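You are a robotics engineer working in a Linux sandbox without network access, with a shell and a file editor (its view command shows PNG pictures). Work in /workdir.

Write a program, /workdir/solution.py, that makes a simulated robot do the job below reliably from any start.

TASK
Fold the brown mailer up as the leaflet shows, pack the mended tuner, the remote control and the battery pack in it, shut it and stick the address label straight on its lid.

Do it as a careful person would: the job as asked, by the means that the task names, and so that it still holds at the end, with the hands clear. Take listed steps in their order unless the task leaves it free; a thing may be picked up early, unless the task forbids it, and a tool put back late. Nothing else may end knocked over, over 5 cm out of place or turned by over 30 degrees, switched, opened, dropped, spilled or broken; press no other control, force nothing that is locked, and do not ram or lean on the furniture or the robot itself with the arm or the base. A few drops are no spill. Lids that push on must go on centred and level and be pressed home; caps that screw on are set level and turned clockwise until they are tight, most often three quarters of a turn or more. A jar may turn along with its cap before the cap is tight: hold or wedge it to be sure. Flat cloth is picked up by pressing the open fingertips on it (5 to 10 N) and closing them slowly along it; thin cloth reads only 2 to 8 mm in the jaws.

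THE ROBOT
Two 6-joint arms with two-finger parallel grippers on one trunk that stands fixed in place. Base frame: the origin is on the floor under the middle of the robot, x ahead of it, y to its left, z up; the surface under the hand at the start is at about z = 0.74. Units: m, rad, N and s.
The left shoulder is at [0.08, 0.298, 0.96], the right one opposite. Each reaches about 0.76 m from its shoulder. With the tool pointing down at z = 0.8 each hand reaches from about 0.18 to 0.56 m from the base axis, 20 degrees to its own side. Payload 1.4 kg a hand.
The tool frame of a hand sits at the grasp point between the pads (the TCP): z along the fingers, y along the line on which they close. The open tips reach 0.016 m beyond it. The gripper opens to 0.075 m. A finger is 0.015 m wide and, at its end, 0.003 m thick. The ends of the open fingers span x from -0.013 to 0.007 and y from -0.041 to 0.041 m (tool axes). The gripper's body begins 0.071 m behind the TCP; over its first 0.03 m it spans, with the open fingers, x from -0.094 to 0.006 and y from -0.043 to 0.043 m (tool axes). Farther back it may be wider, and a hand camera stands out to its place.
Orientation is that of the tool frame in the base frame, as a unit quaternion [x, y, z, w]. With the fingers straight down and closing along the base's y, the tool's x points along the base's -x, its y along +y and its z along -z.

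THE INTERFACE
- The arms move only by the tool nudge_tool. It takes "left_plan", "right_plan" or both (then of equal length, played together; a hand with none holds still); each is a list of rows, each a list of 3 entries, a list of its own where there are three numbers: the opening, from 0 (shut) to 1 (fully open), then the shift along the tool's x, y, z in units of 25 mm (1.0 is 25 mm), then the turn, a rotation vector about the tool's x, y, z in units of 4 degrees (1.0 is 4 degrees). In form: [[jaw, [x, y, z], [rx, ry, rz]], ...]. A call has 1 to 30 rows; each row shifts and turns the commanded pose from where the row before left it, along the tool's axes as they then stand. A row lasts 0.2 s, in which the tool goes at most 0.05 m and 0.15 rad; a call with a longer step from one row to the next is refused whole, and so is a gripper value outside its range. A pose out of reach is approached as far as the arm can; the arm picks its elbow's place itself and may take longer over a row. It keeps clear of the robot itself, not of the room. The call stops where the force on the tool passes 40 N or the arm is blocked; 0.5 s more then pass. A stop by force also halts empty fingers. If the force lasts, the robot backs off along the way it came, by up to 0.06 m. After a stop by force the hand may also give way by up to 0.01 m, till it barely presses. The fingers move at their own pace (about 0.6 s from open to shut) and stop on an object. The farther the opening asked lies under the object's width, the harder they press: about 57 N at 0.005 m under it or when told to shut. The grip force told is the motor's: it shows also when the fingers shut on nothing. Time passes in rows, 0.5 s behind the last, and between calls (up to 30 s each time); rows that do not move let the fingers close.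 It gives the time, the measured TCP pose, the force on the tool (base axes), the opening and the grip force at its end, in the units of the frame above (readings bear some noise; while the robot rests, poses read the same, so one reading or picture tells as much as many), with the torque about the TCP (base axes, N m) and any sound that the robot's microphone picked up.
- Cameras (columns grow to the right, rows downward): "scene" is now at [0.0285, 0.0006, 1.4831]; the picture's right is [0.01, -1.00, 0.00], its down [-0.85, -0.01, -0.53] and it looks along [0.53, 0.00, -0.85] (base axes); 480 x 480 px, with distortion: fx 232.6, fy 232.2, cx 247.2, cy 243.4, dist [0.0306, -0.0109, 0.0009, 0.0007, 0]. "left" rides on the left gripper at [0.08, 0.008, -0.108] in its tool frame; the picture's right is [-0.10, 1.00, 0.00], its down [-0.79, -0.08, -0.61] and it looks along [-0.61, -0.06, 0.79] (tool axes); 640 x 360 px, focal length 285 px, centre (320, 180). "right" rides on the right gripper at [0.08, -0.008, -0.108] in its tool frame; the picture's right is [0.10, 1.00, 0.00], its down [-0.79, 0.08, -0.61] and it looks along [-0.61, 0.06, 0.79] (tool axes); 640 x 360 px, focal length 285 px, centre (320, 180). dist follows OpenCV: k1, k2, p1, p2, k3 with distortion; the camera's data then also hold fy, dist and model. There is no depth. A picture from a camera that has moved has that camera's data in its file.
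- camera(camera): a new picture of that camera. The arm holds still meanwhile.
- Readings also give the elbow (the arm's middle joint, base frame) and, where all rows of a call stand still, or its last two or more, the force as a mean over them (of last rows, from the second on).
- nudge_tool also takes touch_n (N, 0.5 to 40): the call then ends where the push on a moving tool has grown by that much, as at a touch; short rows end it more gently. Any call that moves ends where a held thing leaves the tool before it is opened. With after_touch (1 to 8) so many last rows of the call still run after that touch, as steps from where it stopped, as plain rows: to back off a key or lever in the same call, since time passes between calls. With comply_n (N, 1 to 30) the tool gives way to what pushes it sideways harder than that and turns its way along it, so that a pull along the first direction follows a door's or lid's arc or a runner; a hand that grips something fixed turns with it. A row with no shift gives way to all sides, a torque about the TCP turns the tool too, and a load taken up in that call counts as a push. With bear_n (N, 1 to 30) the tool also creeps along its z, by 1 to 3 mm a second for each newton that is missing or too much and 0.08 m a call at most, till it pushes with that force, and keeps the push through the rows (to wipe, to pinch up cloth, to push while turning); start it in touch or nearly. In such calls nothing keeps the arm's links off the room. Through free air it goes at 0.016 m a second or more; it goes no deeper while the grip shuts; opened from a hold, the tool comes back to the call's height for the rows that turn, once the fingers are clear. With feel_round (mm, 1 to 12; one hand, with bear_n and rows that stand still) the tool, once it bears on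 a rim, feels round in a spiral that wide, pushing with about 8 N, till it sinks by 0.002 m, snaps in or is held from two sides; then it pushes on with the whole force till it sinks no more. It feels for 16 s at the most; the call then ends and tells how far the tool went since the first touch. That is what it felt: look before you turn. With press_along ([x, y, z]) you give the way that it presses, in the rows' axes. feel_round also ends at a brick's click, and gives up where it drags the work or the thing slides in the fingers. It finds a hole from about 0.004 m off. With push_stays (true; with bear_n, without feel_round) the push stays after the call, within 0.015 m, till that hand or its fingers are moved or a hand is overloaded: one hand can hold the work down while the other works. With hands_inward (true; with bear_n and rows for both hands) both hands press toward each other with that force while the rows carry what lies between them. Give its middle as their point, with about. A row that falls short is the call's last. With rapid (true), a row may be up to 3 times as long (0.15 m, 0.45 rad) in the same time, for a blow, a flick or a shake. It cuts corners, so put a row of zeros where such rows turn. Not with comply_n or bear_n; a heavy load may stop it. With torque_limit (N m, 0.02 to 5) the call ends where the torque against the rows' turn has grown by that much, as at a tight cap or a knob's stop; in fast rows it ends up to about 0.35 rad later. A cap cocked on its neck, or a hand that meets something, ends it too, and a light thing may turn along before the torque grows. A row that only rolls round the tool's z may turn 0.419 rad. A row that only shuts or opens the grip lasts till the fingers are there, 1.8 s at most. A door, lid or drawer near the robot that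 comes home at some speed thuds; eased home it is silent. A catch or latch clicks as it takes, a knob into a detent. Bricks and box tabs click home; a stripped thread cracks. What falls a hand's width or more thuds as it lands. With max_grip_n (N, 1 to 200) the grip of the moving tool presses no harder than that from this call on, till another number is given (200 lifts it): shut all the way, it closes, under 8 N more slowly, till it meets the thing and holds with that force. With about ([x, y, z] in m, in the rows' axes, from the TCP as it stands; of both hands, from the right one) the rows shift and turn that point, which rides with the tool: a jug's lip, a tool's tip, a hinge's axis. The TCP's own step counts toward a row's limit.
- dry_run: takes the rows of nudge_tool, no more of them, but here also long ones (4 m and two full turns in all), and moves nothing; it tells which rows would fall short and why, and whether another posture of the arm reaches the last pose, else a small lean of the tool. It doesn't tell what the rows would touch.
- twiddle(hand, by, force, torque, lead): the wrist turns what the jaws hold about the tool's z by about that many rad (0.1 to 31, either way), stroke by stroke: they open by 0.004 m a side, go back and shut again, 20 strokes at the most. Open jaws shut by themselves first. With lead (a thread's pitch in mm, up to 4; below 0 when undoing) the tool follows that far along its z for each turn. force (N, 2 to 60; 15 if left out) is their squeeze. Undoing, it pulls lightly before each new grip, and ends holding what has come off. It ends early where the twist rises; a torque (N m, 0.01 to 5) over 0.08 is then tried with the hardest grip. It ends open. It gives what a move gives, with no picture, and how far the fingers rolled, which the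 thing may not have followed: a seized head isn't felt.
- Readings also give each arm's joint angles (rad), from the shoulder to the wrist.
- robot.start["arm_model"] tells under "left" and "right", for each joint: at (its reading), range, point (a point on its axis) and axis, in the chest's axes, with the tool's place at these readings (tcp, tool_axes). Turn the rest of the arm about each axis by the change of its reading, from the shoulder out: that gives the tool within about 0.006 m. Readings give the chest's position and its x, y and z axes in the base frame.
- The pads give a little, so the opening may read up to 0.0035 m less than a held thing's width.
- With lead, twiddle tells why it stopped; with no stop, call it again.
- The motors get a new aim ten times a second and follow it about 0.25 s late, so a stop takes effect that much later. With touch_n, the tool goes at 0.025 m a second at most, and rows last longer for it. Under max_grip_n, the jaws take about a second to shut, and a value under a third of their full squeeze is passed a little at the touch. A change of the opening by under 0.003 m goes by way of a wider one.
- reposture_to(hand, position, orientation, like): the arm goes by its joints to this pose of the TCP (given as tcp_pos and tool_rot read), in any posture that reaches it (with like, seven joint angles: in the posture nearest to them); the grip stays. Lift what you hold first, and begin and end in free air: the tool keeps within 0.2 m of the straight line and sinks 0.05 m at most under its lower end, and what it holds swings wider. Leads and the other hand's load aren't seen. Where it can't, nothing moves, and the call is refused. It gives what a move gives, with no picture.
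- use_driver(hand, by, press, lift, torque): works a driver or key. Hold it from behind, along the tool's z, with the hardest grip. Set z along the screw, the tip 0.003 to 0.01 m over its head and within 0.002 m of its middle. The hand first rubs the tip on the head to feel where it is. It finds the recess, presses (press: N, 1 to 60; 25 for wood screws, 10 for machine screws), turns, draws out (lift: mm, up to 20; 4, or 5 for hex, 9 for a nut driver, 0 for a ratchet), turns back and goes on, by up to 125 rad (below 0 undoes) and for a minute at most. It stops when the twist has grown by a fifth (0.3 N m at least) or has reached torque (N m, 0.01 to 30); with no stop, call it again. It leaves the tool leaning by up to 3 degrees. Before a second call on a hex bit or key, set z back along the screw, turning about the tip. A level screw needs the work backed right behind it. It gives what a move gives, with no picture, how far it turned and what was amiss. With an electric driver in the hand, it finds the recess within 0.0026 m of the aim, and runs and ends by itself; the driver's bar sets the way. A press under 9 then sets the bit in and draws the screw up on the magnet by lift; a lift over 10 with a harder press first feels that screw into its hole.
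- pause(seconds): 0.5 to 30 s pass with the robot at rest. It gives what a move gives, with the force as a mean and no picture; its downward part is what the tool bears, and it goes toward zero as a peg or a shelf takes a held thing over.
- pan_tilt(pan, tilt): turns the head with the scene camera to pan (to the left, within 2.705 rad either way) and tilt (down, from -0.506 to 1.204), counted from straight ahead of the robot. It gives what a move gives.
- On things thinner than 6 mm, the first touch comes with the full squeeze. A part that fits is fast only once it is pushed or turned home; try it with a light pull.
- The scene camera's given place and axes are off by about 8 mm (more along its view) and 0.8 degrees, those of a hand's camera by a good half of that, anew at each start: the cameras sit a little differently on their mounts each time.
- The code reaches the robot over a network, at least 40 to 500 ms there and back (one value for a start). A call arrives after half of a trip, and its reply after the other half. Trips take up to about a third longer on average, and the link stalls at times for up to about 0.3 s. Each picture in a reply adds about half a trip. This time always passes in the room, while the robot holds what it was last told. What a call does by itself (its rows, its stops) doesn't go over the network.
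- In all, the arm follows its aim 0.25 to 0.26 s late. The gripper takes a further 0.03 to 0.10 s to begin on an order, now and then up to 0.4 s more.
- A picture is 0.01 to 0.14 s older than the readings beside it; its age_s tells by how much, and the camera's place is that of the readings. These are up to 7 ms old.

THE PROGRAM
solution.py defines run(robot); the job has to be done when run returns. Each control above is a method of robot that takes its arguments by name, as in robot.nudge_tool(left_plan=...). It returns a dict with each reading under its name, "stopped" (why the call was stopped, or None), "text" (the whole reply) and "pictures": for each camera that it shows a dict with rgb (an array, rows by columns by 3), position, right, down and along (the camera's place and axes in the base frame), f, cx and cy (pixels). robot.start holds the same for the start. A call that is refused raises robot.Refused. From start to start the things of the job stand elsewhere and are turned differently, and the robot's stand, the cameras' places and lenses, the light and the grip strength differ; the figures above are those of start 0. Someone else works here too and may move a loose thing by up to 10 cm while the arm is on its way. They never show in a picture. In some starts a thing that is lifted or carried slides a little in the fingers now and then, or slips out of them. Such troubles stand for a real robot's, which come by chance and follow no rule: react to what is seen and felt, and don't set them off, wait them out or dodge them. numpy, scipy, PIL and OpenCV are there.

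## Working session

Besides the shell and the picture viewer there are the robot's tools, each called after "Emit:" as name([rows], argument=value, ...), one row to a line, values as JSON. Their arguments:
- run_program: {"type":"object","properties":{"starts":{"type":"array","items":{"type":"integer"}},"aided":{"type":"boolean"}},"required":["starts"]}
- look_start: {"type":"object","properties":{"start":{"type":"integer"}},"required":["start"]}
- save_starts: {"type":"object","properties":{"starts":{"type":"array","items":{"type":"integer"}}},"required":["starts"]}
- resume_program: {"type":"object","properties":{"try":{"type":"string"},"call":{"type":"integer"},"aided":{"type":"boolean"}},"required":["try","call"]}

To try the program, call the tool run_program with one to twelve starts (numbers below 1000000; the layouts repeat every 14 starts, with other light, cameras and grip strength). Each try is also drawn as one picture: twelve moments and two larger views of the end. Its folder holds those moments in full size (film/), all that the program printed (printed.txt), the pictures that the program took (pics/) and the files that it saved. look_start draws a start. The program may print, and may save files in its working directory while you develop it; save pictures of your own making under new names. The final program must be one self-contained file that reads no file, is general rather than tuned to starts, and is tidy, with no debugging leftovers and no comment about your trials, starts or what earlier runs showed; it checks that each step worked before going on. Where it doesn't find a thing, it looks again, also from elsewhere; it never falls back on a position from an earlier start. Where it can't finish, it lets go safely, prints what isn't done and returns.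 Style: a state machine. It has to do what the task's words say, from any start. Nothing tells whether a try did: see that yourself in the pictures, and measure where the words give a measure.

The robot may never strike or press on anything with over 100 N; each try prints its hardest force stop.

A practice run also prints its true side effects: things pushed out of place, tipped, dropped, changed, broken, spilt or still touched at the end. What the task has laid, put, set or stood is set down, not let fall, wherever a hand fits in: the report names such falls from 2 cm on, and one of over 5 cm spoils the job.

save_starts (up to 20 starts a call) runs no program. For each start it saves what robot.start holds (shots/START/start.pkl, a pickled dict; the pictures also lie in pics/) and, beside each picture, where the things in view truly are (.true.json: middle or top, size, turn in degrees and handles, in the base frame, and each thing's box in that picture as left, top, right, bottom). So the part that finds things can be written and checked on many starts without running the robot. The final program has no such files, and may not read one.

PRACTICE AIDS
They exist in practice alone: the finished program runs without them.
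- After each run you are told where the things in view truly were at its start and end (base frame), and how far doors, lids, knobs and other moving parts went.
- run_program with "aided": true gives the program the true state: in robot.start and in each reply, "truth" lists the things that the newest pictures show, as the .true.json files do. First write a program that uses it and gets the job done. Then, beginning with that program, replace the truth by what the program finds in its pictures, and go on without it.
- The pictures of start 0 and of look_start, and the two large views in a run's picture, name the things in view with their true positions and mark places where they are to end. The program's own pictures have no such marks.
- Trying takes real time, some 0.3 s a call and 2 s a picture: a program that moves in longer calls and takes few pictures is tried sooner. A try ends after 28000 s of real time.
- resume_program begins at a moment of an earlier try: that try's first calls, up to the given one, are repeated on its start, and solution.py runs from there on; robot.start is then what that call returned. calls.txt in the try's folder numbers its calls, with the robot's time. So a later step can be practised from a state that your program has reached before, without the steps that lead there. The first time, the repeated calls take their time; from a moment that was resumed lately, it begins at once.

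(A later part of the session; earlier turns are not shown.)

```bash
cd /workdir && cat src/b_cam.py src/c_blank.py src/d_mailer.py src/d_wares.py
```

```text
# ---------------------------------------------------------------- pictures

class View:
    """A picture with its camera; p and R (columns right, down, along) may be corrected afterwards."""
    doubt = (0.008, 0.012)  # m, rad by which they may be off

    def __init__(self, picture):
        self.rgb = np.asarray(picture["rgb"], np.uint8)
        self.p = np.array(picture["position"], float)
        self.R = Rotation.from_matrix(np.array([picture[k] for k in ("right", "down", "along")]).T).as_matrix()
        self.f = vec(picture["f"], picture.get("fy", picture["f"]))
        self.c = vec(picture["cx"], picture["cy"]) - 0.5
        self.dist = np.array(picture.get("dist", np.zeros(5)), float)
        self.size = self.rgb.shape[1::-1]

    def project(self, points, p=None, R=None):
        local = (np.asarray(points) - (self.p if p is None else p)) @ (self.R if R is None else R)
        depth = np.maximum(local[..., 2], 1e-3)
        x, y = np.clip(local[..., 0] / depth, -50, 50), np.clip(local[..., 1] / depth, -50, 50)
        if self.dist.any():
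            k1, k2, p1, p2, _ = self.dist
            r2 = np.minimum(x * x + y * y, 2.5)
            gain = 1 + r2 * (k1 + k2 * r2) + 2 * (p1 * y + p2 * x)
            x, y = x * gain + p2 * r2, y * gain + p1 * r2
        return np.stack([x * self.f[0] + self.c[0], y * self.f[1] + self.c[1]], -1)

    def rays(self, pixels):
        K = np.array([[self.f[0], 0, self.c[0]], [0, self.f[1], self.c[1]], [0, 0, 1]])
        xy = cv2.undistortPoints(np.asarray(pixels, float).reshape(-1, 1, 2), K, self.dist).reshape(-1, 2)
        return np.c_[xy, np.ones(len(xy))] @ self.R.T

    def on_level(self, pixels, z):
        rays = self.rays(pixels)
        return self.p + rays * ((z - self.p[2]) / rays[:, 2:])

    def inside(self, pixels, margin=0):
        return ((pixels >= margin) & (pixels <= np.array(self.size) - 1 - margin)).all(-1)

    def warp(self, points, image=None):
        """The picture's colours at a grid of points."""
        uv = self.project(points).astype(np.float32)
        return cv2.remap(self.rgb if image is None else image, uv[..., 0], uv[..., 1], cv2.INTER_LINEAR)


# ---------------------------------------------------------------- the flat blank
# The mailer's own axes: u from the front wall to the lid, v to the left, origin under the middle of its floor.

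CARD = 0.003
SLOT = 0.0045


def crease_list():
    """The creases, cuts and slots of the flat blank: two ends and the width of the dark band."""
    lines = [((u, -half), (u, half), 0.006) for u, half in ((-0.064, 0.096), (0.064, 0.096), (0.1377, 0.088), (0.262, 0.084))]
    for s in (1, -1):
        lines += [((-0.058, s * 0.103), (0.058, s * 0.103), 0.006), ((-0.056, s * 0.18), (0.056, s * 0.18), 0.012),
                  ((-0.126, s * 0.1002), (-0.072, s * 0.1002), 0.006), ((0.072, s * 0.1002), (0.126, s * 0.1002), 0.006),
                  ((0.146, s * 0.092), (0.254, s * 0.092), 0.006)]
        for t in (1, -1):
            lines += [((t * 0.0662, s * 0.11), (t * 0.0662, s * 0.154), 0.002), ((t * 0.022, s * 0.0968), (t * 0.045, s * 0.0968), SLOT)]
    return lines


def crease_pieces(length):
    """The creases cut in short pieces: middles, directions, widths."""
    pieces = []
    for a, b, width in crease_list():
        a, b = vec(*a, CARD), vec(*b, CARD)
        n = max(1, round(np.linalg.norm(b - a) / length))
        pieces += [(a + (b - a) * (i + 0.5) / n, unit(b - a), width) for i in range(n)]
    return [np.array(column) for column in zip(*pieces)]


class Frame:
    def __init__(self, origin, yaw):
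        self.o, self.yaw, self.R = np.array(origin, float), yaw, rot(Z, yaw)

    def out(self, points):
        return self.o + np.asarray(points, float) @ self.R.T

    def into(self, points):
        return (np.asarray(points, float) - self.o) @ self.R

    def toward(self, other, share):
        return Frame(self.o + share * (other.o - self.o), self.yaw + share * (other.yaw - self.yaw))


def brownness(rgb):
    """Where a picture shows card or wood."""
    r, g, b = cv2.GaussianBlur(rgb, (0, 0), 1.0).astype(np.float32).transpose(2, 0, 1) + 1
    return (r > 1.25 * b) & (r > 1.02 * g) & (g > 1.1 * b) & (r > 55)


def log_grey(view):
    """Log brightness; not a number where the picture is not brown."""
    grey = np.log(view.rgb.astype(np.float32) @ np.float32([0.35, 0.55, 0.1]) + 4)
    grey[~ndimage.binary_erosion(ndimage.binary_closing(brownness(view.rgb), iterations=3))] = np.nan
    return grey


def darkness_map(view, frame, us, vs, step):
    """Narrow dark bands, seen from above on a grid in a frame."""
    u, v = np.meshgrid(np.arange(*us, step), np.arange(*vs, step), indexing="ij")
    points = frame.out(np.stack([u, v, np.full_like(u, CARD)], -1))
    grey = view.warp(points, log_grey(view))
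    known = np.isfinite(grey) & view.inside(view.project(points), 2)
    grey, weight = np.where(known, grey, 0).astype(np.float32), known.astype(np.float32)

    def blur(size):
        return cv2.GaussianBlur(grey, (0, 0), size / step) / (cv2.GaussianBlur(weight, (0, 0), size / step) + 1e-6)

    return np.clip(blur(0.006) - blur(0.002), -0.03, 0.03) * weight


def match_creases(view, near, reach, turns):
    """The blank's frame by a search within reach of near, and how well the creases match there."""
    step, us, vs = 0.002, vec(-0.13, 0.28), vec(-0.2, 0.2)
    shape = (len(np.arange(*us, step)), len(np.arange(*vs, step)))
    drawn, card = np.zeros(shape, np.float32), np.zeros(shape, np.float32)

    def cell(p):
        return round((p[1] - vs[0]) / step), round((p[0] - us[0]) / step)

    for a, b, width in crease_list():
        cv2.line(drawn, cell(a), cell(b), 1.0, max(2, round(width / step) - 1))
    for a, b in (((-0.125, -0.14), (0.125, 0.14)), ((-0.055, -0.2), (0.055, 0.2)), ((0.1, -0.1), (0.28, 0.1))):
        cv2.rectangle(card, cell(a), cell(b), 1.0, -1)
    pattern = (cv2.GaussianBlur(drawn, (0, 0), 1.2) - cv2.GaussianBlur(drawn, (0, 0), 3.5)) * card
    best = (-1.0, near)
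    for turn in turns:
        frame = Frame(near.o, near.yaw + turn)
        dark = darkness_map(view, frame, us + [-reach, reach], vs + [-reach, reach], step)
        energy = cv2.matchTemplate(dark * dark, card, cv2.TM_CCORR) + 2e-5 * card.sum()
        score = cv2.matchTemplate(dark, pattern, cv2.TM_CCORR) / np.sqrt(energy * (pattern ** 2).sum())
        i, j = np.unravel_index(score.argmax(), score.shape)
        if score[i, j] > best[0]:
            best = (score[i, j], Frame(frame.out([i * step - reach, j * step - reach, 0]), frame.yaw))
    return best[1], best[0]


def find_creases(view, frame, reach, length=0.02):
    """Pieces of crease near where a frame puts them: their middles and directions, and the pixels where they are seen."""
    middles, ways, widths = crease_pieces(length)
    across = np.abs(np.cross(Z, ways))
    step = 0.0005
    offsets = np.arange(-reach - 0.024, reach + 0.0241, step)
    along = np.linspace(-0.45, 0.45, 15) * length
    points = frame.out(middles[:, None, None] + along[None, :, None, None] * ways[:, None, None]
                       + offsets[None, None, :, None] * across[:, None, None])
    flat = points.reshape(-1, len(offsets), 3)
    grey = np.where(view.inside(view.project(flat), 2), view.warp(flat, log_grey(view)), np.nan)
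    dips = []
    for width, profile in zip(widths, grey.reshape(points.shape[:3]).mean(1)):
        gap = round((0.5 * width + 0.002) / step)
        smooth = ndimage.gaussian_filter1d(profile, 0.2 * width / step, truncate=2)
        before, after = np.roll(smooth, gap) - smooth, np.roll(smooth, -gap) - smooth
        dip = np.nan_to_num((before + after) / 2 - 0.25 * np.maximum(np.abs(before - after) - 0.1, 0), nan=-1)
        dips.append(dip / 0.06 * (dip < 0.25) if width > 0.005 else dip / 0.1)
    dips = np.array(dips)
    guess = np.zeros(len(dips))
    if reach > 0.004:
        votes = np.clip(dips - 0.2, 0, np.where(widths > 0.005, 1, 2)[:, None])
        for axis in (0, 1):
            group = across[:, axis] > 0.5
            guess[group] = best_shear(votes[group], middles[group], offsets, reach)
    near = np.where(np.abs(offsets - guess[:, None]) <= min(reach, 0.004), dips, -1)
    rows, k = np.arange(len(near)), near.argmax(1).clip(1, len(offsets) - 2)
    good = (near[rows, k] > 0.4) & (np.minimum(near[rows, k - 1], near[rows, k + 1]) > 0) & (widths != SLOT)
    return middles[good], ways[good], view.project(frame.out(middles + offsets[k, None] * across))[good]


def best_shear(votes, middles, offsets, reach):
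    """The offsets, linear over the blank, that collect the most votes."""
    step = offsets[1] - offsets[0]
    weight = votes.max(1) + 1e-6
    places = middles[:, :2] - np.average(middles[:, :2], 0, weight)
    slopes = np.linspace(-1, 1, 17) * min(0.08, 4 * reach)
    a, b, c = np.meshgrid(slopes, slopes, np.arange(-reach, reach, 2 * step), indexing="ij")
    trials = np.c_[a.ravel(), b.ravel()] @ places.T + c.reshape(-1, 1)
    index = np.rint((trials - offsets[0]) / step).astype(int).clip(0, len(offsets) - 1)
    return trials[votes[np.arange(len(votes)), index].sum(1).argmax()]


def line_misses(view, frame, seen, p=None, R=None):
    """By how many pixels the seen pieces lie beside their lines."""
    middles, ways, pixels = seen
    a = view.project(frame.out(middles), p, R)
    d = view.project(frame.out(middles + 0.002 * ways), p, R) - a
    return (d[:, 0] * (pixels - a)[:, 1] - d[:, 1] * (pixels - a)[:, 0]) / (np.linalg.norm(d, axis=1) + 1e-9)


def read_blank(view, frame):
    """Places a view's camera by the creases of the blank that it shows, and keeps those. Tells whether they agree well."""
    p, R = view.p, view.R

    def camera(x):
        return p + x[:3], expm(x[3:]) @ R

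    x, shown = np.zeros(6), match_creases(view, frame, 0.04, np.arange(-8, 9, 2))[0]
    for reach in (0.012, 0.006, 0.004):
        seen, weights = find_creases(view, shown, reach), 1.0
        if len(seen[0]) < 12:
            return False
        for scale in (10.0, 4.0, 2.0, 1.5):
            x = newton_step(lambda x: np.r_[weights * line_misses(view, frame, seen, *camera(x)), x / np.repeat(view.doubt, 3)], x)
            missed = line_misses(view, frame, seen, *camera(x))
            weights = 1 / np.sqrt(1 + (missed / scale) ** 4)
        (view.p, view.R), shown = camera(x), frame
    fitting = np.abs(missed) < 2
    view.seen = [column[fitting] for column in seen]
    return fitting.sum() >= 20 and fitting.mean() > 0.75


# ---------------------------------------------------------------- the arms' true geometry

class HandView(View):
    """A hand camera's picture, placed by the arm's corrected geometry."""
    doubt = (0.015, 0.06)

    def __init__(self, picture, arm):
        super().__init__(picture)
        p, R, _ = arm.fk(arm.q)
        self.arm, self.q, self.width = arm, arm.q - PLAY * arm.way, arm.width
        self.on_tool = R.T @ (self.p - p), R.T @ self.R
        self.place()

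    def mounted(self):
        return self.on_tool[0] + self.arm.mount[:3], expm(self.arm.mount[3:]) @ self.on_tool[1]

    def place(self):
        p, R, _ = self.arm.true_fk(self.q)
        place, axes = self.mounted()
        self.p, self.R = p + R @ place, R @ axes


def finger_corners(width):
    return np.array([[0.0065, s * (width / 2 + 0.0012), 0.0] for s in (1, -1)])


def find_fingertips(views):
    """Pixels of the two fingers' corners, from pictures with the same opening."""
    view = views[0]
    grey = np.percentile([v.rgb[..., 0] for v in views], 70, axis=0).astype(np.float32)
    found = []
    for x, y in view.project(finger_corners(view.width), *view.mounted()).astype(int):
        patch = cv2.resize(grey[y - 20:y + 20, x - 20:x + 20], None, fx=4, fy=4, interpolation=cv2.INTER_CUBIC)
        labels, _ = ndimage.label(patch < (np.percentile(patch, 2) + np.percentile(patch, 70)) / 2)
        rows, columns = np.nonzero(labels == np.bincount(labels[labels > 0]).argmax())
        top = rows < rows.min() + 6
        found.append((vec(columns[top].mean() + 0.5, rows.min()) / 4 - 0.5) + [x - 20, y - 20])
    return np.array(found)


def fit_arms(views, frame, tips):
    """Fits the arms' errors and the blank's frame to the creases and fingertips seen; gives the frame."""
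    first = {view.arm: view for view in views}
    for view in views:
        view.place()

    def apply(x):
        for arm, errors in zip(first, x[3:].reshape(len(first), -1)):
            if not np.array_equal(errors, arm.errors):
                arm.set_errors(errors.copy())
                for view in views:
                    if view.arm is arm:
                        view.place()
        blank = Frame(frame.o + [x[0], x[1], 0], frame.yaw + np.degrees(x[2]))
        return blank, np.concatenate([line_misses(view, blank, view.seen) for view in views])

    def misses(x):
        out = [apply(x)[1] * weights, x[:3] / [0.03, 0.03, 0.05]]
        for arm, view in first.items():
            out.append((arm.errors - ERROR_GUESS) / ERROR_SPREAD)
            if arm in tips:
                out.append(2 * (view.project(finger_corners(view.width), *view.mounted()) - tips[arm]).ravel())
        return np.concatenate(out)

    x, weights = np.concatenate([np.zeros(3)] + [arm.errors for arm in first]), 0.4
    for scale in (20.0, 4.0, 2.0, 1.5, 1.5):
        x = newton_step(misses, x)
        blank, missed = apply(x)
        weights = 0.4 / np.sqrt(1 + (missed / scale) ** 4)
    for arm in first:
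        arm.goal = Pose(*arm.true_fk(arm.q_goal)[:2], arm.goal.jaw)
    return blank


# ---------------------------------------------------------------- the mailer as it folds

def panel_table():
    """Each panel's parent, hinge point, hinge axis and outline, all on the flat blank. Paired panels are (name, side)."""
    def both_sides(*half):
        return list(half) + [(u, -v) for u, v in half[::-1]]

    table = {"floor": (None, (0, 0), Y, both_sides((-0.064, 0.103), (0.064, 0.103))),
             "front": ("floor", (-0.064, 0), Y, both_sides((-0.064, 0.1005), (-0.137, 0.1005))),
             "back": ("floor", (0.064, 0), -Y, both_sides((0.064, 0.1005), (0.1377, 0.1005))),
             "lid": ("back", (0.1377, 0), -Y, both_sides((0.1377, 0.092), (0.262, 0.092))),
             "tuck": ("lid", (0.262, 0), -Y, both_sides((0.262, 0.088), (0.305, 0.088), (0.323, 0.08), (0.3295, 0.062)))}
    for s in (1, -1):
        def add(name, parent, hinge, *outline):
            table[name, s] = (parent, (0, s * hinge), s * X, [(u, s * v) for u, v in outline])

        for name, t in (("front", -1), ("back", 1)):
            ear = (0.067, 0.1005), (0.067, 0.157), (0.071, 0.161), (0.119, 0.161), (0.133, 0.136), (0.1346, 0.1005)
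            add(name + " ear", name, 0.1005, *[(t * u, v) for u, v in ear])
        add("outer", "floor", 0.103, (-0.0653, 0.103), (-0.0653, 0.1766), (0.0653, 0.1766), (0.0653, 0.103))
        add("top", ("outer", s), 0.1766, (-0.061, 0.1766), (-0.061, 0.1833), (0.061, 0.1833), (0.061, 0.1766))
        add("inner", ("top", s), 0.1833, (-0.061, 0.1833), (-0.058, 0.254), (0.058, 0.254), (0.061, 0.1833))
        add("wing", "lid", 0.092, (0.141, 0.092), (0.165, 0.132), (0.193, 0.157), (0.232, 0.157), (0.2554, 0.092))
    return {name: (parent, vec(*hinge, CARD / 2), axis, np.array([(u, v, CARD / 2) for u, v in outline]))
            for name, (parent, hinge, axis, outline) in table.items()}


PANELS = panel_table()


def placement(panel, folds):
    """The turn and shift that take a panel from the flat blank to where the folds (degrees by panel) put it."""
    parent, hinge, axis, _ = PANELS[panel]
    if parent is None:
        return np.eye(3), np.zeros(3)
    R, t = placement(parent, folds)
    turn = rot(axis, folds.get(panel, 0.0))
    return R @ turn, t + R @ (hinge - turn @ hinge)


def folded(panel, folds, points):
    R, t = placement(panel, folds)
    return np.asarray(points, float) @ R.T + t


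def crease_moment(deg, length):
    """The moment (N m) with which a crease of some length resists its first folding."""
    return 1.1 * length * np.clip(deg / 10, 0, 1)


# ---------------------------------------------------------------- the goods and the label in pictures

Thing = namedtuple("Thing", "name length width height colour")
TUNER = Thing("mended tuner", 0.099, 0.054, 0.018, "black")
REMOTE = Thing("remote control", 0.132, 0.04, 0.016, "grey")
BATTERY = Thing("battery pack", 0.026, 0.054, 0.016, "green")  # each is gripped across its width
LABEL = Thing("address label", 0.1, 0.1, 0.0, "white")


def colour_layers(view):
    """For each colour 1 where a picture shows it, -1 where it does not and 0 where that is open. Solid is all but wood and card."""
    r, g, b = cv2.GaussianBlur(view.rgb.astype(np.float32), (0, 0), 0.7).transpose(2, 0, 1)
    brown, warmth, light = brownness(view.rgb), (r - b) / (r + b + 100), r + g + b
    solid = np.clip(2.5 - 5 * warmth / np.median(np.r_[warmth[brown], 0.25]), -1, 1)
    patches = ndimage.label((solid < 0) | view.robot)[0]
    solid[np.bincount(patches.ravel())[patches] < 0.004 * solid.size] = 1  # brown print is no wood
    light = light / np.median(np.r_[light[brown], 350])
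    green = np.sign(g - 1.2 * np.maximum(r, b) - 5)
    shown = {"solid": 1, "green": green, "white": np.clip(4 * light - 3.6, -1, 1),
             "grey": np.minimum(-green, np.where(light > 0.6, 1, 0.3)), "black": np.minimum(-green, np.where(light < 1, 1, 0.3))}
    return {colour: (np.minimum(solid, layer) * ~view.robot).astype(np.float32) for colour, layer in shown.items()}


def grid_round(frame, reach, step):
    n = int(reach / step)
    return frame.out(np.mgrid[-n:n + 1, -n:n + 1, 0:1].T[0] * step)


def outside_by(frame, thing, points):
    """How far points lie outside a thing's outline."""
    return (np.abs(frame.into(points)[..., :2]) - [thing.length / 2, thing.width / 2]).max(-1)


def find_thing(view, thing, near, reach, turn=90):
    """A thing's frame, within a reach and a turn of a frame on its level, and how well it matches there (up to 2)."""
    layers = colour_layers(view)
    radius = np.hypot(thing.length, thing.width) / 2 + 0.018
    for step, turns in ((0.003, np.arange(-turn, turn + 1, 5)), (0.001, np.arange(-5, 5.1, 0.5))):
        points, cells = grid_round(near, reach + radius, step), grid_round(Frame(np.zeros(3), 0), radius, step)
        own, around = [np.minimum(view.warp(points, layers[colour]), view.warp(points + thing.height * Z, layers[colour]))
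                       for colour in (thing.colour, "solid" if thing.height else thing.colour)]
        found = []
        for by in turns:
            out = outside_by(Frame(np.zeros(3), by), thing, cells).astype(np.float32)
            inner, ring = np.clip(-out / 0.005, 0, 1), np.clip(1 - np.abs(out / 0.005 - 1), 0, 1)
            score = cv2.matchTemplate(own, inner / inner.sum(), cv2.TM_CCORR) - cv2.matchTemplate(around, ring / ring.sum(), cv2.TM_CCORR)
            i, j = np.add(np.unravel_index(score.argmax(), score.shape), len(cells) // 2)
            found.append((Frame(points[i, j], near.yaw + by), score.max()))
        (near, match), reach = max(found, key=lambda one: one[1]), 0.006
    return near, match
```

```bash
cd /workdir && cat src/d_track.py src/e_bench.py
```

```text
# ---------------------------------------------------------------- following the mailer by its edges

SLAB = corners((0.0, -0.4, 0.88), (0.152, 0.4, 0.892))  # the beam that carries the arms
HINGED = list(PANELS)[1:]
DIRECTIONS = 12
NEAR_MOVES = np.mgrid[-21:22:3, -18:19:3, -9:10:1.5].reshape(3, -1).T  # mm along u and v, degrees
FAR_MOVES = np.mgrid[-110:111:5, -110:111:5, -24:25:3].reshape(3, -1).T


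def hangs_on(panel, hinge):
    return panel is not None and (panel == hinge or hangs_on(PANELS[panel][0], hinge))


def edge_table(spacing=0.007):
    """Points along each panel's outline, each with the piece of outline that it stands for; a hinge counts once."""
    table = {}
    for name in HINGED:
        outline = PANELS[name][3]
        hinges = [(hinge, axis) for parent, hinge, axis, _ in PANELS.values() if parent == name]
        pieces = []
        for a, b in zip(outline, np.roll(outline, -1, 0)):
            n = int(np.linalg.norm(b - a) / spacing)
            if n > 1 and not any(np.linalg.norm(np.cross((a + b) / 2 - hinge, axis)) < 1e-4 for hinge, axis in hinges):
                pieces += [(a + (b - a) * (i + 0.5) / n, (b - a) / n) for i in range(n)]
        table[name] = np.array(pieces)
    return table


def edge_filter(angle):
    """An even and an odd filter for an edge of one direction, as one complex kernel."""
    y, x = np.mgrid[-5:6, -5:6]
    along, across = x * np.cos(angle) + y * np.sin(angle), y * np.cos(angle) - x * np.sin(angle)
    window, wave = np.exp(-0.5 * ((along / 3.5) ** 2 + (across / 1.2) ** 2)), np.exp(1.3j * across)
    return (window * (wave - np.average(wave, weights=window)) / window.sum()).astype(np.complex64)


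EDGES = edge_table()
EDGE_TURNS_ON = np.array([[hangs_on(name, hinge) for hinge in HINGED] for name in HINGED for _ in EDGES[name]])
EDGE_FILTERS = [edge_filter(np.pi * k / DIRECTIONS) for k in range(DIRECTIONS)]


def grown(mask, radius):
    return cv2.dilate(mask.astype(np.uint8), cv2.getStructuringElement(cv2.MORPH_ELLIPSE, (2 * radius + 1,) * 2)) > 0


def silhouette(view, parts):
    """Where convex parts lie in a picture."""
    mask = np.zeros(view.rgb.shape[:2], np.uint8)
    for part in parts:
        ahead = part[(part - view.p) @ view.R[:, 2] > 0.02]
        if len(ahead) > 2 and np.linalg.norm(part - view.p, axis=1).min() > 0.04:
            cv2.fillConvexPoly(mask, cv2.convexHull(view.project(ahead).round().astype(np.int32)), 1)
    return mask > 0


class Shape:
    """The edges of the mailer with given folds, in its own axes."""

    def __init__(self, folds):
        self.placed = {name: placement(name, folds) for name in PANELS}
        edges = np.concatenate([EDGES[name] @ self.placed[name][0].T + [self.placed[name][1], np.zeros(3)] for name in HINGED])
        self.points, self.pieces = edges[:, 0], edges[:, 1]

    def seen_from(self, eye, which):
        """The numbers of those among the edge points that no panel hides."""
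        points = self.points[which]
        rays = (eye - points) / np.linalg.norm(eye - points, axis=1, keepdims=True)
        hidden = np.zeros(len(points), bool)
        for name, (R, t) in self.placed.items():
            starts, ways, outline = (points - t) @ R, rays @ R, PANELS[name][3]
            distance = (CARD / 2 - starts[:, 2]) / (ways[:, 2] + 1e-9)
            inward = np.diff(outline, axis=0, append=outline[:1])[:, [1, 0, 2]] * [-1, 1, 0]
            sides = (starts + distance[:, None] * ways) @ inward.T > (outline * inward).sum(1)
            hidden |= (distance > 0.002) & (sides.all(1) | ~sides.any(1))
        return np.flatnonzero(which)[~hidden]

    def motions(self, k):
        """How edge points move for a millimetre along u and v, and for a degree of yaw and of each fold."""
        axes = np.array([Z] + [self.placed[name][0] @ PANELS[name][2] for name in HINGED])
        pivots = np.array([np.zeros(3)] + [self.placed[name][0] @ PANELS[name][1] + self.placed[name][1] for name in HINGED])
        turns = np.cross(np.radians(axes), self.points[k, None] - pivots) * np.c_[np.ones(len(k)), EDGE_TURNS_ON[k]][..., None]
        return np.concatenate([np.broadcast_to([0.001 * X, 0.001 * Y], (len(k), 2, 3)), turns], 1)


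class EdgeMap:
    """How much each pixel of a picture speaks for an edge of card in each direction."""

    def __init__(self, view):
        self.view, self.scale = view, 0.5 if isinstance(view, HandView) else 1.0

        def small(image):
            return cv2.resize(image.astype(np.float32), None, fx=self.scale, fy=self.scale, interpolation=cv2.INTER_AREA)

        grey = np.log(small(view.rgb) @ np.float32([0.3, 0.4, 0.3]) + 20)
        energy = np.array([cv2.filter2D(grey, -1, f.real.copy()) ** 2 + cv2.filter2D(grey, -1, f.imag.copy()) ** 2 for f in EDGE_FILTERS])
        self.open = ~grown(small(view.robot) > 0.3, 3)
        self.open[:2] = self.open[-2:] = self.open[:, :2] = self.open[:, -2:] = False
        card = grown(small(brownness(view.rgb) | (view.rgb.max(-1) < 70)) > 0.5, 2)
        self.strength = energy / (cv2.dilate(energy.max(0), np.ones((3, 3))) + 0.008 ** 2) * (self.open & card)
        self.votes = np.array([cv2.GaussianBlur(s, (0, 0), 1.0) - 0.7 * cv2.blur(s, (15, 15)) for s in self.strength])
        self.votes -= self.open * np.where(card, 0.03, 0.3)

    def pixels(self, points):
        return (self.view.project(points) + 0.5) * self.scale - 0.5

    def trace(self, frame, shape, which):
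        """The edge points in view: their numbers, pixels, directions (rad) and weights."""
        k = shape.seen_from(frame.into(self.view.p), which)
        pixels = self.pixels(frame.out(shape.points[k]))
        piece = self.pixels(frame.out(shape.points[k] + shape.pieces[k])) - pixels
        near = self.view.inside(pixels / self.scale, -40) & ((frame.out(shape.points[k]) - self.view.p) @ self.view.R[:, 2] > 0.06)
        return k[near], pixels[near], np.arctan2(piece[near, 1], piece[near, 0]), np.minimum(np.linalg.norm(piece[near], axis=1) / 3, 1)

    def at(self, layers, pixels, angles):
        x, y = [np.clip(pixels[..., i] + 0.5, 0, n - 1).astype(int) for i, n in enumerate(self.open.shape[::-1])]
        return layers[np.rint(angles * DIRECTIONS / np.pi).astype(int) % len(layers), y, x]

    def score(self, frame, shape, which, moves):
        """The votes for some of the edges, for each move (mm along u and v, degrees) of the mailer from a frame."""
        k, _, angles, weights = self.trace(frame, shape, which)
        turns, index = np.unique(moves[:, 2], return_inverse=True)
        turned = np.array([Frame(frame.o, frame.yaw + turn).out(shape.points[k]) for turn in turns], np.float32)
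        shifts = (0.001 * moves[:, :2] @ frame.R.T[:2]).astype(np.float32)
        return self.at(self.votes, self.pixels(turned[index] + shifts[:, None]), angles) @ weights


def moved(frame, move):
    return Frame(frame.out([0.001 * move[0], 0.001 * move[1], 0]), frame.yaw + move[2])


def search_mailer(maps, frame, folds, loose, moves=NEAR_MOVES):
    """Tries moves from a frame and, for the best ones, all angles of the loose folds, given as {panel: degrees either way}."""
    def turning_on(hinges):
        return EDGE_TURNS_ON[:, [HINGED.index(hinge) for hinge in hinges]].any(1)

    def score(trial, which):
        shape = Shape({**folds, **trial})
        under_table = (shape.points[which, 2] < -0.003).any()
        return sum(edges.score(frame, shape, which, moves) for edges in maps) - 100 * under_table

    sparse = np.arange(len(EDGE_TURNS_ON)) % 2 == 0
    total = 2 * score({}, ~turning_on(loose) & sparse) - 1.5 * np.minimum(np.linalg.norm(moves / [10, 10, 5], axis=1), 4)
    best = np.union1d(np.argsort(-total)[:60], np.argsort(-total - 2 * score({}, turning_on(loose) & sparse))[:40])
    moves, total, folds = moves[best], total[best], dict(folds)
    for hinge in sorted(loose, key=HINGED.index):
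        angles = folds[hinge] + loose[hinge] * np.linspace(-1, 1, 2 * int(max(min(loose[hinge] / 1.5, 8), loose[hinge] / 3.5)) + 1)
        angles = np.unique(np.clip(angles, -20, 120))
        which = turning_on([hinge]) & ~turning_on([other for other in loose if other != hinge and hangs_on(other, hinge)])
        scores = np.array([score({hinge: angle}, which) - 2.5 * abs(angle - folds[hinge]) / min(loose[hinge], 45) for angle in angles])
        total = total + scores.max(0)
        folds[hinge] = angles[scores[:, total.argmax()].argmax()]
    return moved(frame, moves[total.argmax()]), folds


def fit_mailer(maps, frame, folds):
    """Draws place and folds to the nearest edges seen. Gives them, and the share of the edges in view that were found."""
    offsets = np.arange(-3, 4)
    spread = np.r_[6, 6, 3, np.full(len(HINGED), 7), np.full(2 * len(maps), 0.5)]
    state, n = np.zeros(len(spread)), 3 + len(HINGED)

    def result():
        return moved(frame, state[:3]), {name: folds[name] + change for name, change in zip(HINGED, state[3:n])}

    for reach in (2.5, 1.5, 1.2):
        place, shape = result()[0], Shape(result()[1])
        rows, misses, weights, in_view = [], [], [], 1e-6
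        for i, edges in enumerate(maps):
            k, pixels, angles, weight = edges.trace(place, shape, np.ones(len(shape.points), bool))
            across = np.c_[-np.sin(angles), np.cos(angles)]
            J = np.zeros((len(k), len(state)))
            J[:, :n] = ((edges.pixels(place.out(shape.points[k, None] + shape.motions(k))) - pixels[:, None]) * across[:, None]).sum(-1)
            J[:, n + 2 * i:n + 2 * i + 2] = across
            pixels = pixels + state[n + 2 * i:n + 2 * i + 2]
            found = edges.at(edges.strength, pixels[:, None] + offsets[:, None] * across[:, None], angles[:, None]) * np.exp(-0.15 * (offsets / reach) ** 2)
            rows.append(J)
            misses.append(found ** 3 @ offsets / ((found ** 3).sum(1) + 1e-9) + J @ state)
            weights.append(weight * found.max(1) ** 2)
            in_view += weight @ edges.at(edges.open[None], pixels, angles)
        J, misses, weights = map(np.concatenate, (rows, misses, weights))
        for _ in range(4):
            fitting = weights / (1 + (1.5 * (J @ state - misses) / reach) ** 4)
            state = np.linalg.solve(J.T * fitting @ J + 4 * np.diag(spread ** -2.0), J.T * fitting @ misses)
    return *result(), fitting.sum() / in_view


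def track_mailer(views, frame, folds, loose):
    """The mailer's frame and folds and how well they fit; where they fit badly nearby, the last view is searched far around."""
    maps = [EdgeMap(view) for view in views]
    near = fit_mailer(maps, *search_mailer(maps, frame, folds, loose))
    if near[2] > 0.33:
        return near
    elsewhere = search_mailer(maps[-1:], frame, folds, {}, FAR_MOVES)[0]
    far = fit_mailer(maps, *search_mailer(maps, elsewhere, folds, loose))
    return far if far[2] > near[2] + 0.04 else near


# ---------------------------------------------------------------- working at the mailer

TABLE = 0.74
WINGS = LEFT_WING, RIGHT_WING = ("wing", 1), ("wing", -1)


class Bench(Body):
    def __init__(self, robot):
        super().__init__(robot)
        self.head, self.box, self.folds = None, None, dict.fromkeys(PANELS, 0.0)
        self.fast = {}  # the folds that can no longer move
        self.visits, self.failures = Counter(), Counter()  # by state

    def parked(self, arm):
        return Pose([0.25, arm.side * 0.5, 0.95], ori(arm.side * 25), JAW_MAX)

    def park(self):
        self.move({arm: self.parked(arm) for arm in self.both}, speed=0.2)

    def look(self, arm=None):
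        """A picture from a hand or from the head, with the robot's own parts marked."""
        self.settle()
        name = arm.hand if arm else "scene"
        picture = self.robot.camera(camera=name)["pictures"][name]
        view = HandView(picture, arm) if arm else View(picture)
        if self.head and not arm:
            view.p, view.R = self.head
        grey = view.rgb[..., 0] < 1.5 * view.rgb[..., 2] + 10
        view.robot = grown(silhouette(view, [SLAB] + self.left.parts() + self.right.parts()), 8 if arm else 3) & grey
        return view

    def viewpoint(self, arm, target, turn, pitch, roll, distance):
        """A pose in which the hand's camera looks at a point, pitched no further than the arm needs."""
        for more in range(0, 60, 5):
            R = ori(arm.bearing(target) + arm.side * turn, pitch + more, arm.side * roll)
            pose = Pose(target - R @ (CAMERA + distance * unit([-0.61, 0, 0.79])), R, JAW_MAX)
            pose.p += [max(0, 0.2 - (pose.p + R @ CAMERA)[0], 0.22 - (pose.p + R @ WRIST)[0]), 0, max(0, target[2] + 0.05 - pose.p[2])]
            if arm.reaches(pose):
                break
        return pose

    def find_blank(self):
        """The head looks for the flat blank; gives its picture."""
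        self.park()
        for pan, tilt in ((0.0, 1.05), (0.15, 1.15), (-0.15, 0.95)):
            self.take(self.robot.pan_tilt(pan=pan, tilt=tilt))
            self.head, self.still = None, False
            view = self.look()
            self.box = match_creases(view, Frame([0.35, 0, TABLE], 0), 0.2, np.arange(-50, 51, 2))[0]
            if read_blank(view, self.box):
                return view
        raise Failed("the flat mailer is not to be seen")

    def measure_arms(self):
        """Each hand's camera looks at the blank from several sides, which tells where the fingers truly are."""
        read, tips = [], {}
        for arm in self.both:
            views, nearer = [], min(0, 0.4 * arm.side * self.box.o[1]) * vec(1, -arm.side, 0)
            for u, v, *outlook in ((0.0, 0.0, 15, -15, -10, 0.26), (0.01, 0.03, -25, 5, 20, 0.22), (0.03, 0.0, 5, -10, 70, 0.22),
                                   (0.0, -0.05, 5, 20, 0, 0.23), (0.11, 0.02, 25, 0, -20, 0.24), (0.02, 0.08, 30, -10, -40, 0.21)):
                self.move({arm: self.viewpoint(arm, self.box.out([u, arm.side * v, 0]) + nearer, *outlook)}, speed=0.18)
                views.append(self.look(arm))
                if read_blank(views[-1], self.box):
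                    read.append(views[-1])
                    self.box = fit_arms([view for view in read if view.arm is arm], self.box, {})
            tips[arm] = find_fingertips(views)
            self.move({arm: arm.goal.but(by=0.08 * Z)}, {arm: self.parked(arm)}, speed=0.2)
        require(read, "the hands' cameras do not find the mailer")
        self.box = fit_arms(read, self.box, tips)
        agreeing = [view.arm for view in read if np.median(np.abs(line_misses(view, self.box, view.seen))) < 3]
        require(min(map(agreeing.count, self.both)) >= 5, "the hands' pictures of the mailer do not agree")

    def measure_head(self, earlier):
        """Places the head's camera by the blank, which must not have moved since an earlier picture; gives the new one."""
        view = self.look()
        require(read_blank(view, self.box) and np.median(np.abs(line_misses(view, self.box, earlier.seen))) < 0.6,
                "the mailer moved while the arms were measured")
        self.head = view.p, view.R
        return view

    def match_mailer(self, reach, guesses):
        """All cameras look where the mailer lies and how its panels stand, searching from guessed folds by {panel: degrees either way}."""
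        views = [self.look(arm) for arm in (*self.both, None)]
        reach = {panel: deg for panel, deg in reach.items() if panel not in self.fast}
        frame, folds, fit = max((track_mailer(views, self.box, {**guess, **self.fast}, reach) for guess in guesses), key=lambda found: found[2])
        require(fit > 0.2, "the mailer does not look as it should")
        self.box = frame
        self.folds.update({panel: folds[panel] for panel in ("lid", "tuck", *WINGS, *reach)} | self.fast)

    def locate(self, *loose, within=0.05):
        """Looks at the mailer; the loose panels may stand well off where they are expected."""
        before = self.box
        self.match_mailer({"back": 6} | {panel: {"back": 12, "front": 12, "lid": 18}.get(panel, 32) for panel in loose}, [self.folds])
        require(np.linalg.norm(self.box.o - before.o) < within, "the mailer has moved")

    # -- poses and small skills

    def at(self, p, R, jaw=0.0, push=(0, 0, 0), finger=0):
        """A pose given in the mailer's axes; with finger 1 or -1, p is the place of that fingertip."""
        R = self.box.R @ R
        return Pose(self.box.out(p) - finger * jaw / 2 * R[:, 1], R, jaw, self.box.R @ vec(*push))

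    def on(self, panel, folds, p, R, jaw=0.0, push=(0, 0, 0), finger=0):
        """A pose given on the flat blank, carried along with a panel."""
        turn, shift = placement(panel, folds)
        return self.at(turn @ vec(*p) + shift, turn @ R, jaw, turn @ vec(*push), finger)

    def hold_down(self, arm, pose, force):
        self.move({arm: pose.but(0.012 * Z)}, speed=0.15)
        self.move({arm: pose}, speed=0.025)
        self.move({arm: pose.but(push=-force * Z)})

    def let_up(self, arm, height=0.03):
        self.move({arm: arm.goal.but()}, {arm: arm.goal.but(height * Z)})

    def let_go(self, arms, jaw):
        """Hands ease off where they are and open."""
        self.move({arm: arm.now for arm in arms}, lead=0)
        self.move({arm: arm.goal.but(jaw=jaw) for arm in arms}, rest=3, lead=0, max_grip_n=200)

    def lies_at(self, goal, distance=0.012, angle=4):
        return np.linalg.norm(goal.o - self.box.o) < distance and abs(goal.yaw - self.box.yaw) < angle

    def slide(self, arms, goal):
        """Hands that have hold of the mailer slide it to a frame."""
        start = self.box
        grips = {arm: (start.into(arm.goal.p), start.R.T @ arm.goal.R, arm.goal.jaw) for arm in arms}
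        keys = []
        for share in np.linspace(0.2, 1, 5):
            self.box = start.toward(goal, share)
            keys.append({arm: self.at(*grip) for arm, grip in grips.items()})
        self.move(*keys, speed=0.07)

    def bear_on(self, arm, force):
        """A hand that has hold of the mailer presses it on the table."""
        self.move({arm: arm.goal.but(push=-0.6 * force * Z)}, speed=0.04)
        self.move({arm: arm.goal.but(arm.now.p - arm.goal.p, push=-force * Z)})

    def drag(self, goal, u, v, z):
        """Both hands press on the mailer, one each side of its middle, and slide it to a frame."""
        def spot(arm, share):
            return self.box.toward(goal, share).out([u, arm.side * v, z])

        def hands(share, up=0.0, down=0.0, pull=0.0):
            return {arm: Pose(spot(arm, share) + up * Z, ori(-arm.side * 60, 24), 0.0,
                              pull * unit(spot(arm, share + 0.01) - spot(arm, share)) - down * Z) for arm in self.both}

        for _ in range(3):
            if self.lies_at(goal):
                return
            self.move(hands(0, 0.06), speed=0.2)
            self.locate()
            self.move(hands(0, 0.012))
            self.move(hands(0), hands(0, down=4), speed=0.025)
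            self.move(*[hands(share, down=4, pull=2) for share in np.linspace(0, 1, 6)], speed=0.06)
            self.catch_up(self.both)
            self.move(hands(1), hands(1, 0.07))
            self.box = goal
            self.locate(within=0.2)
        require(self.lies_at(goal, 0.02, 7), "the mailer could not be slid into place")
```

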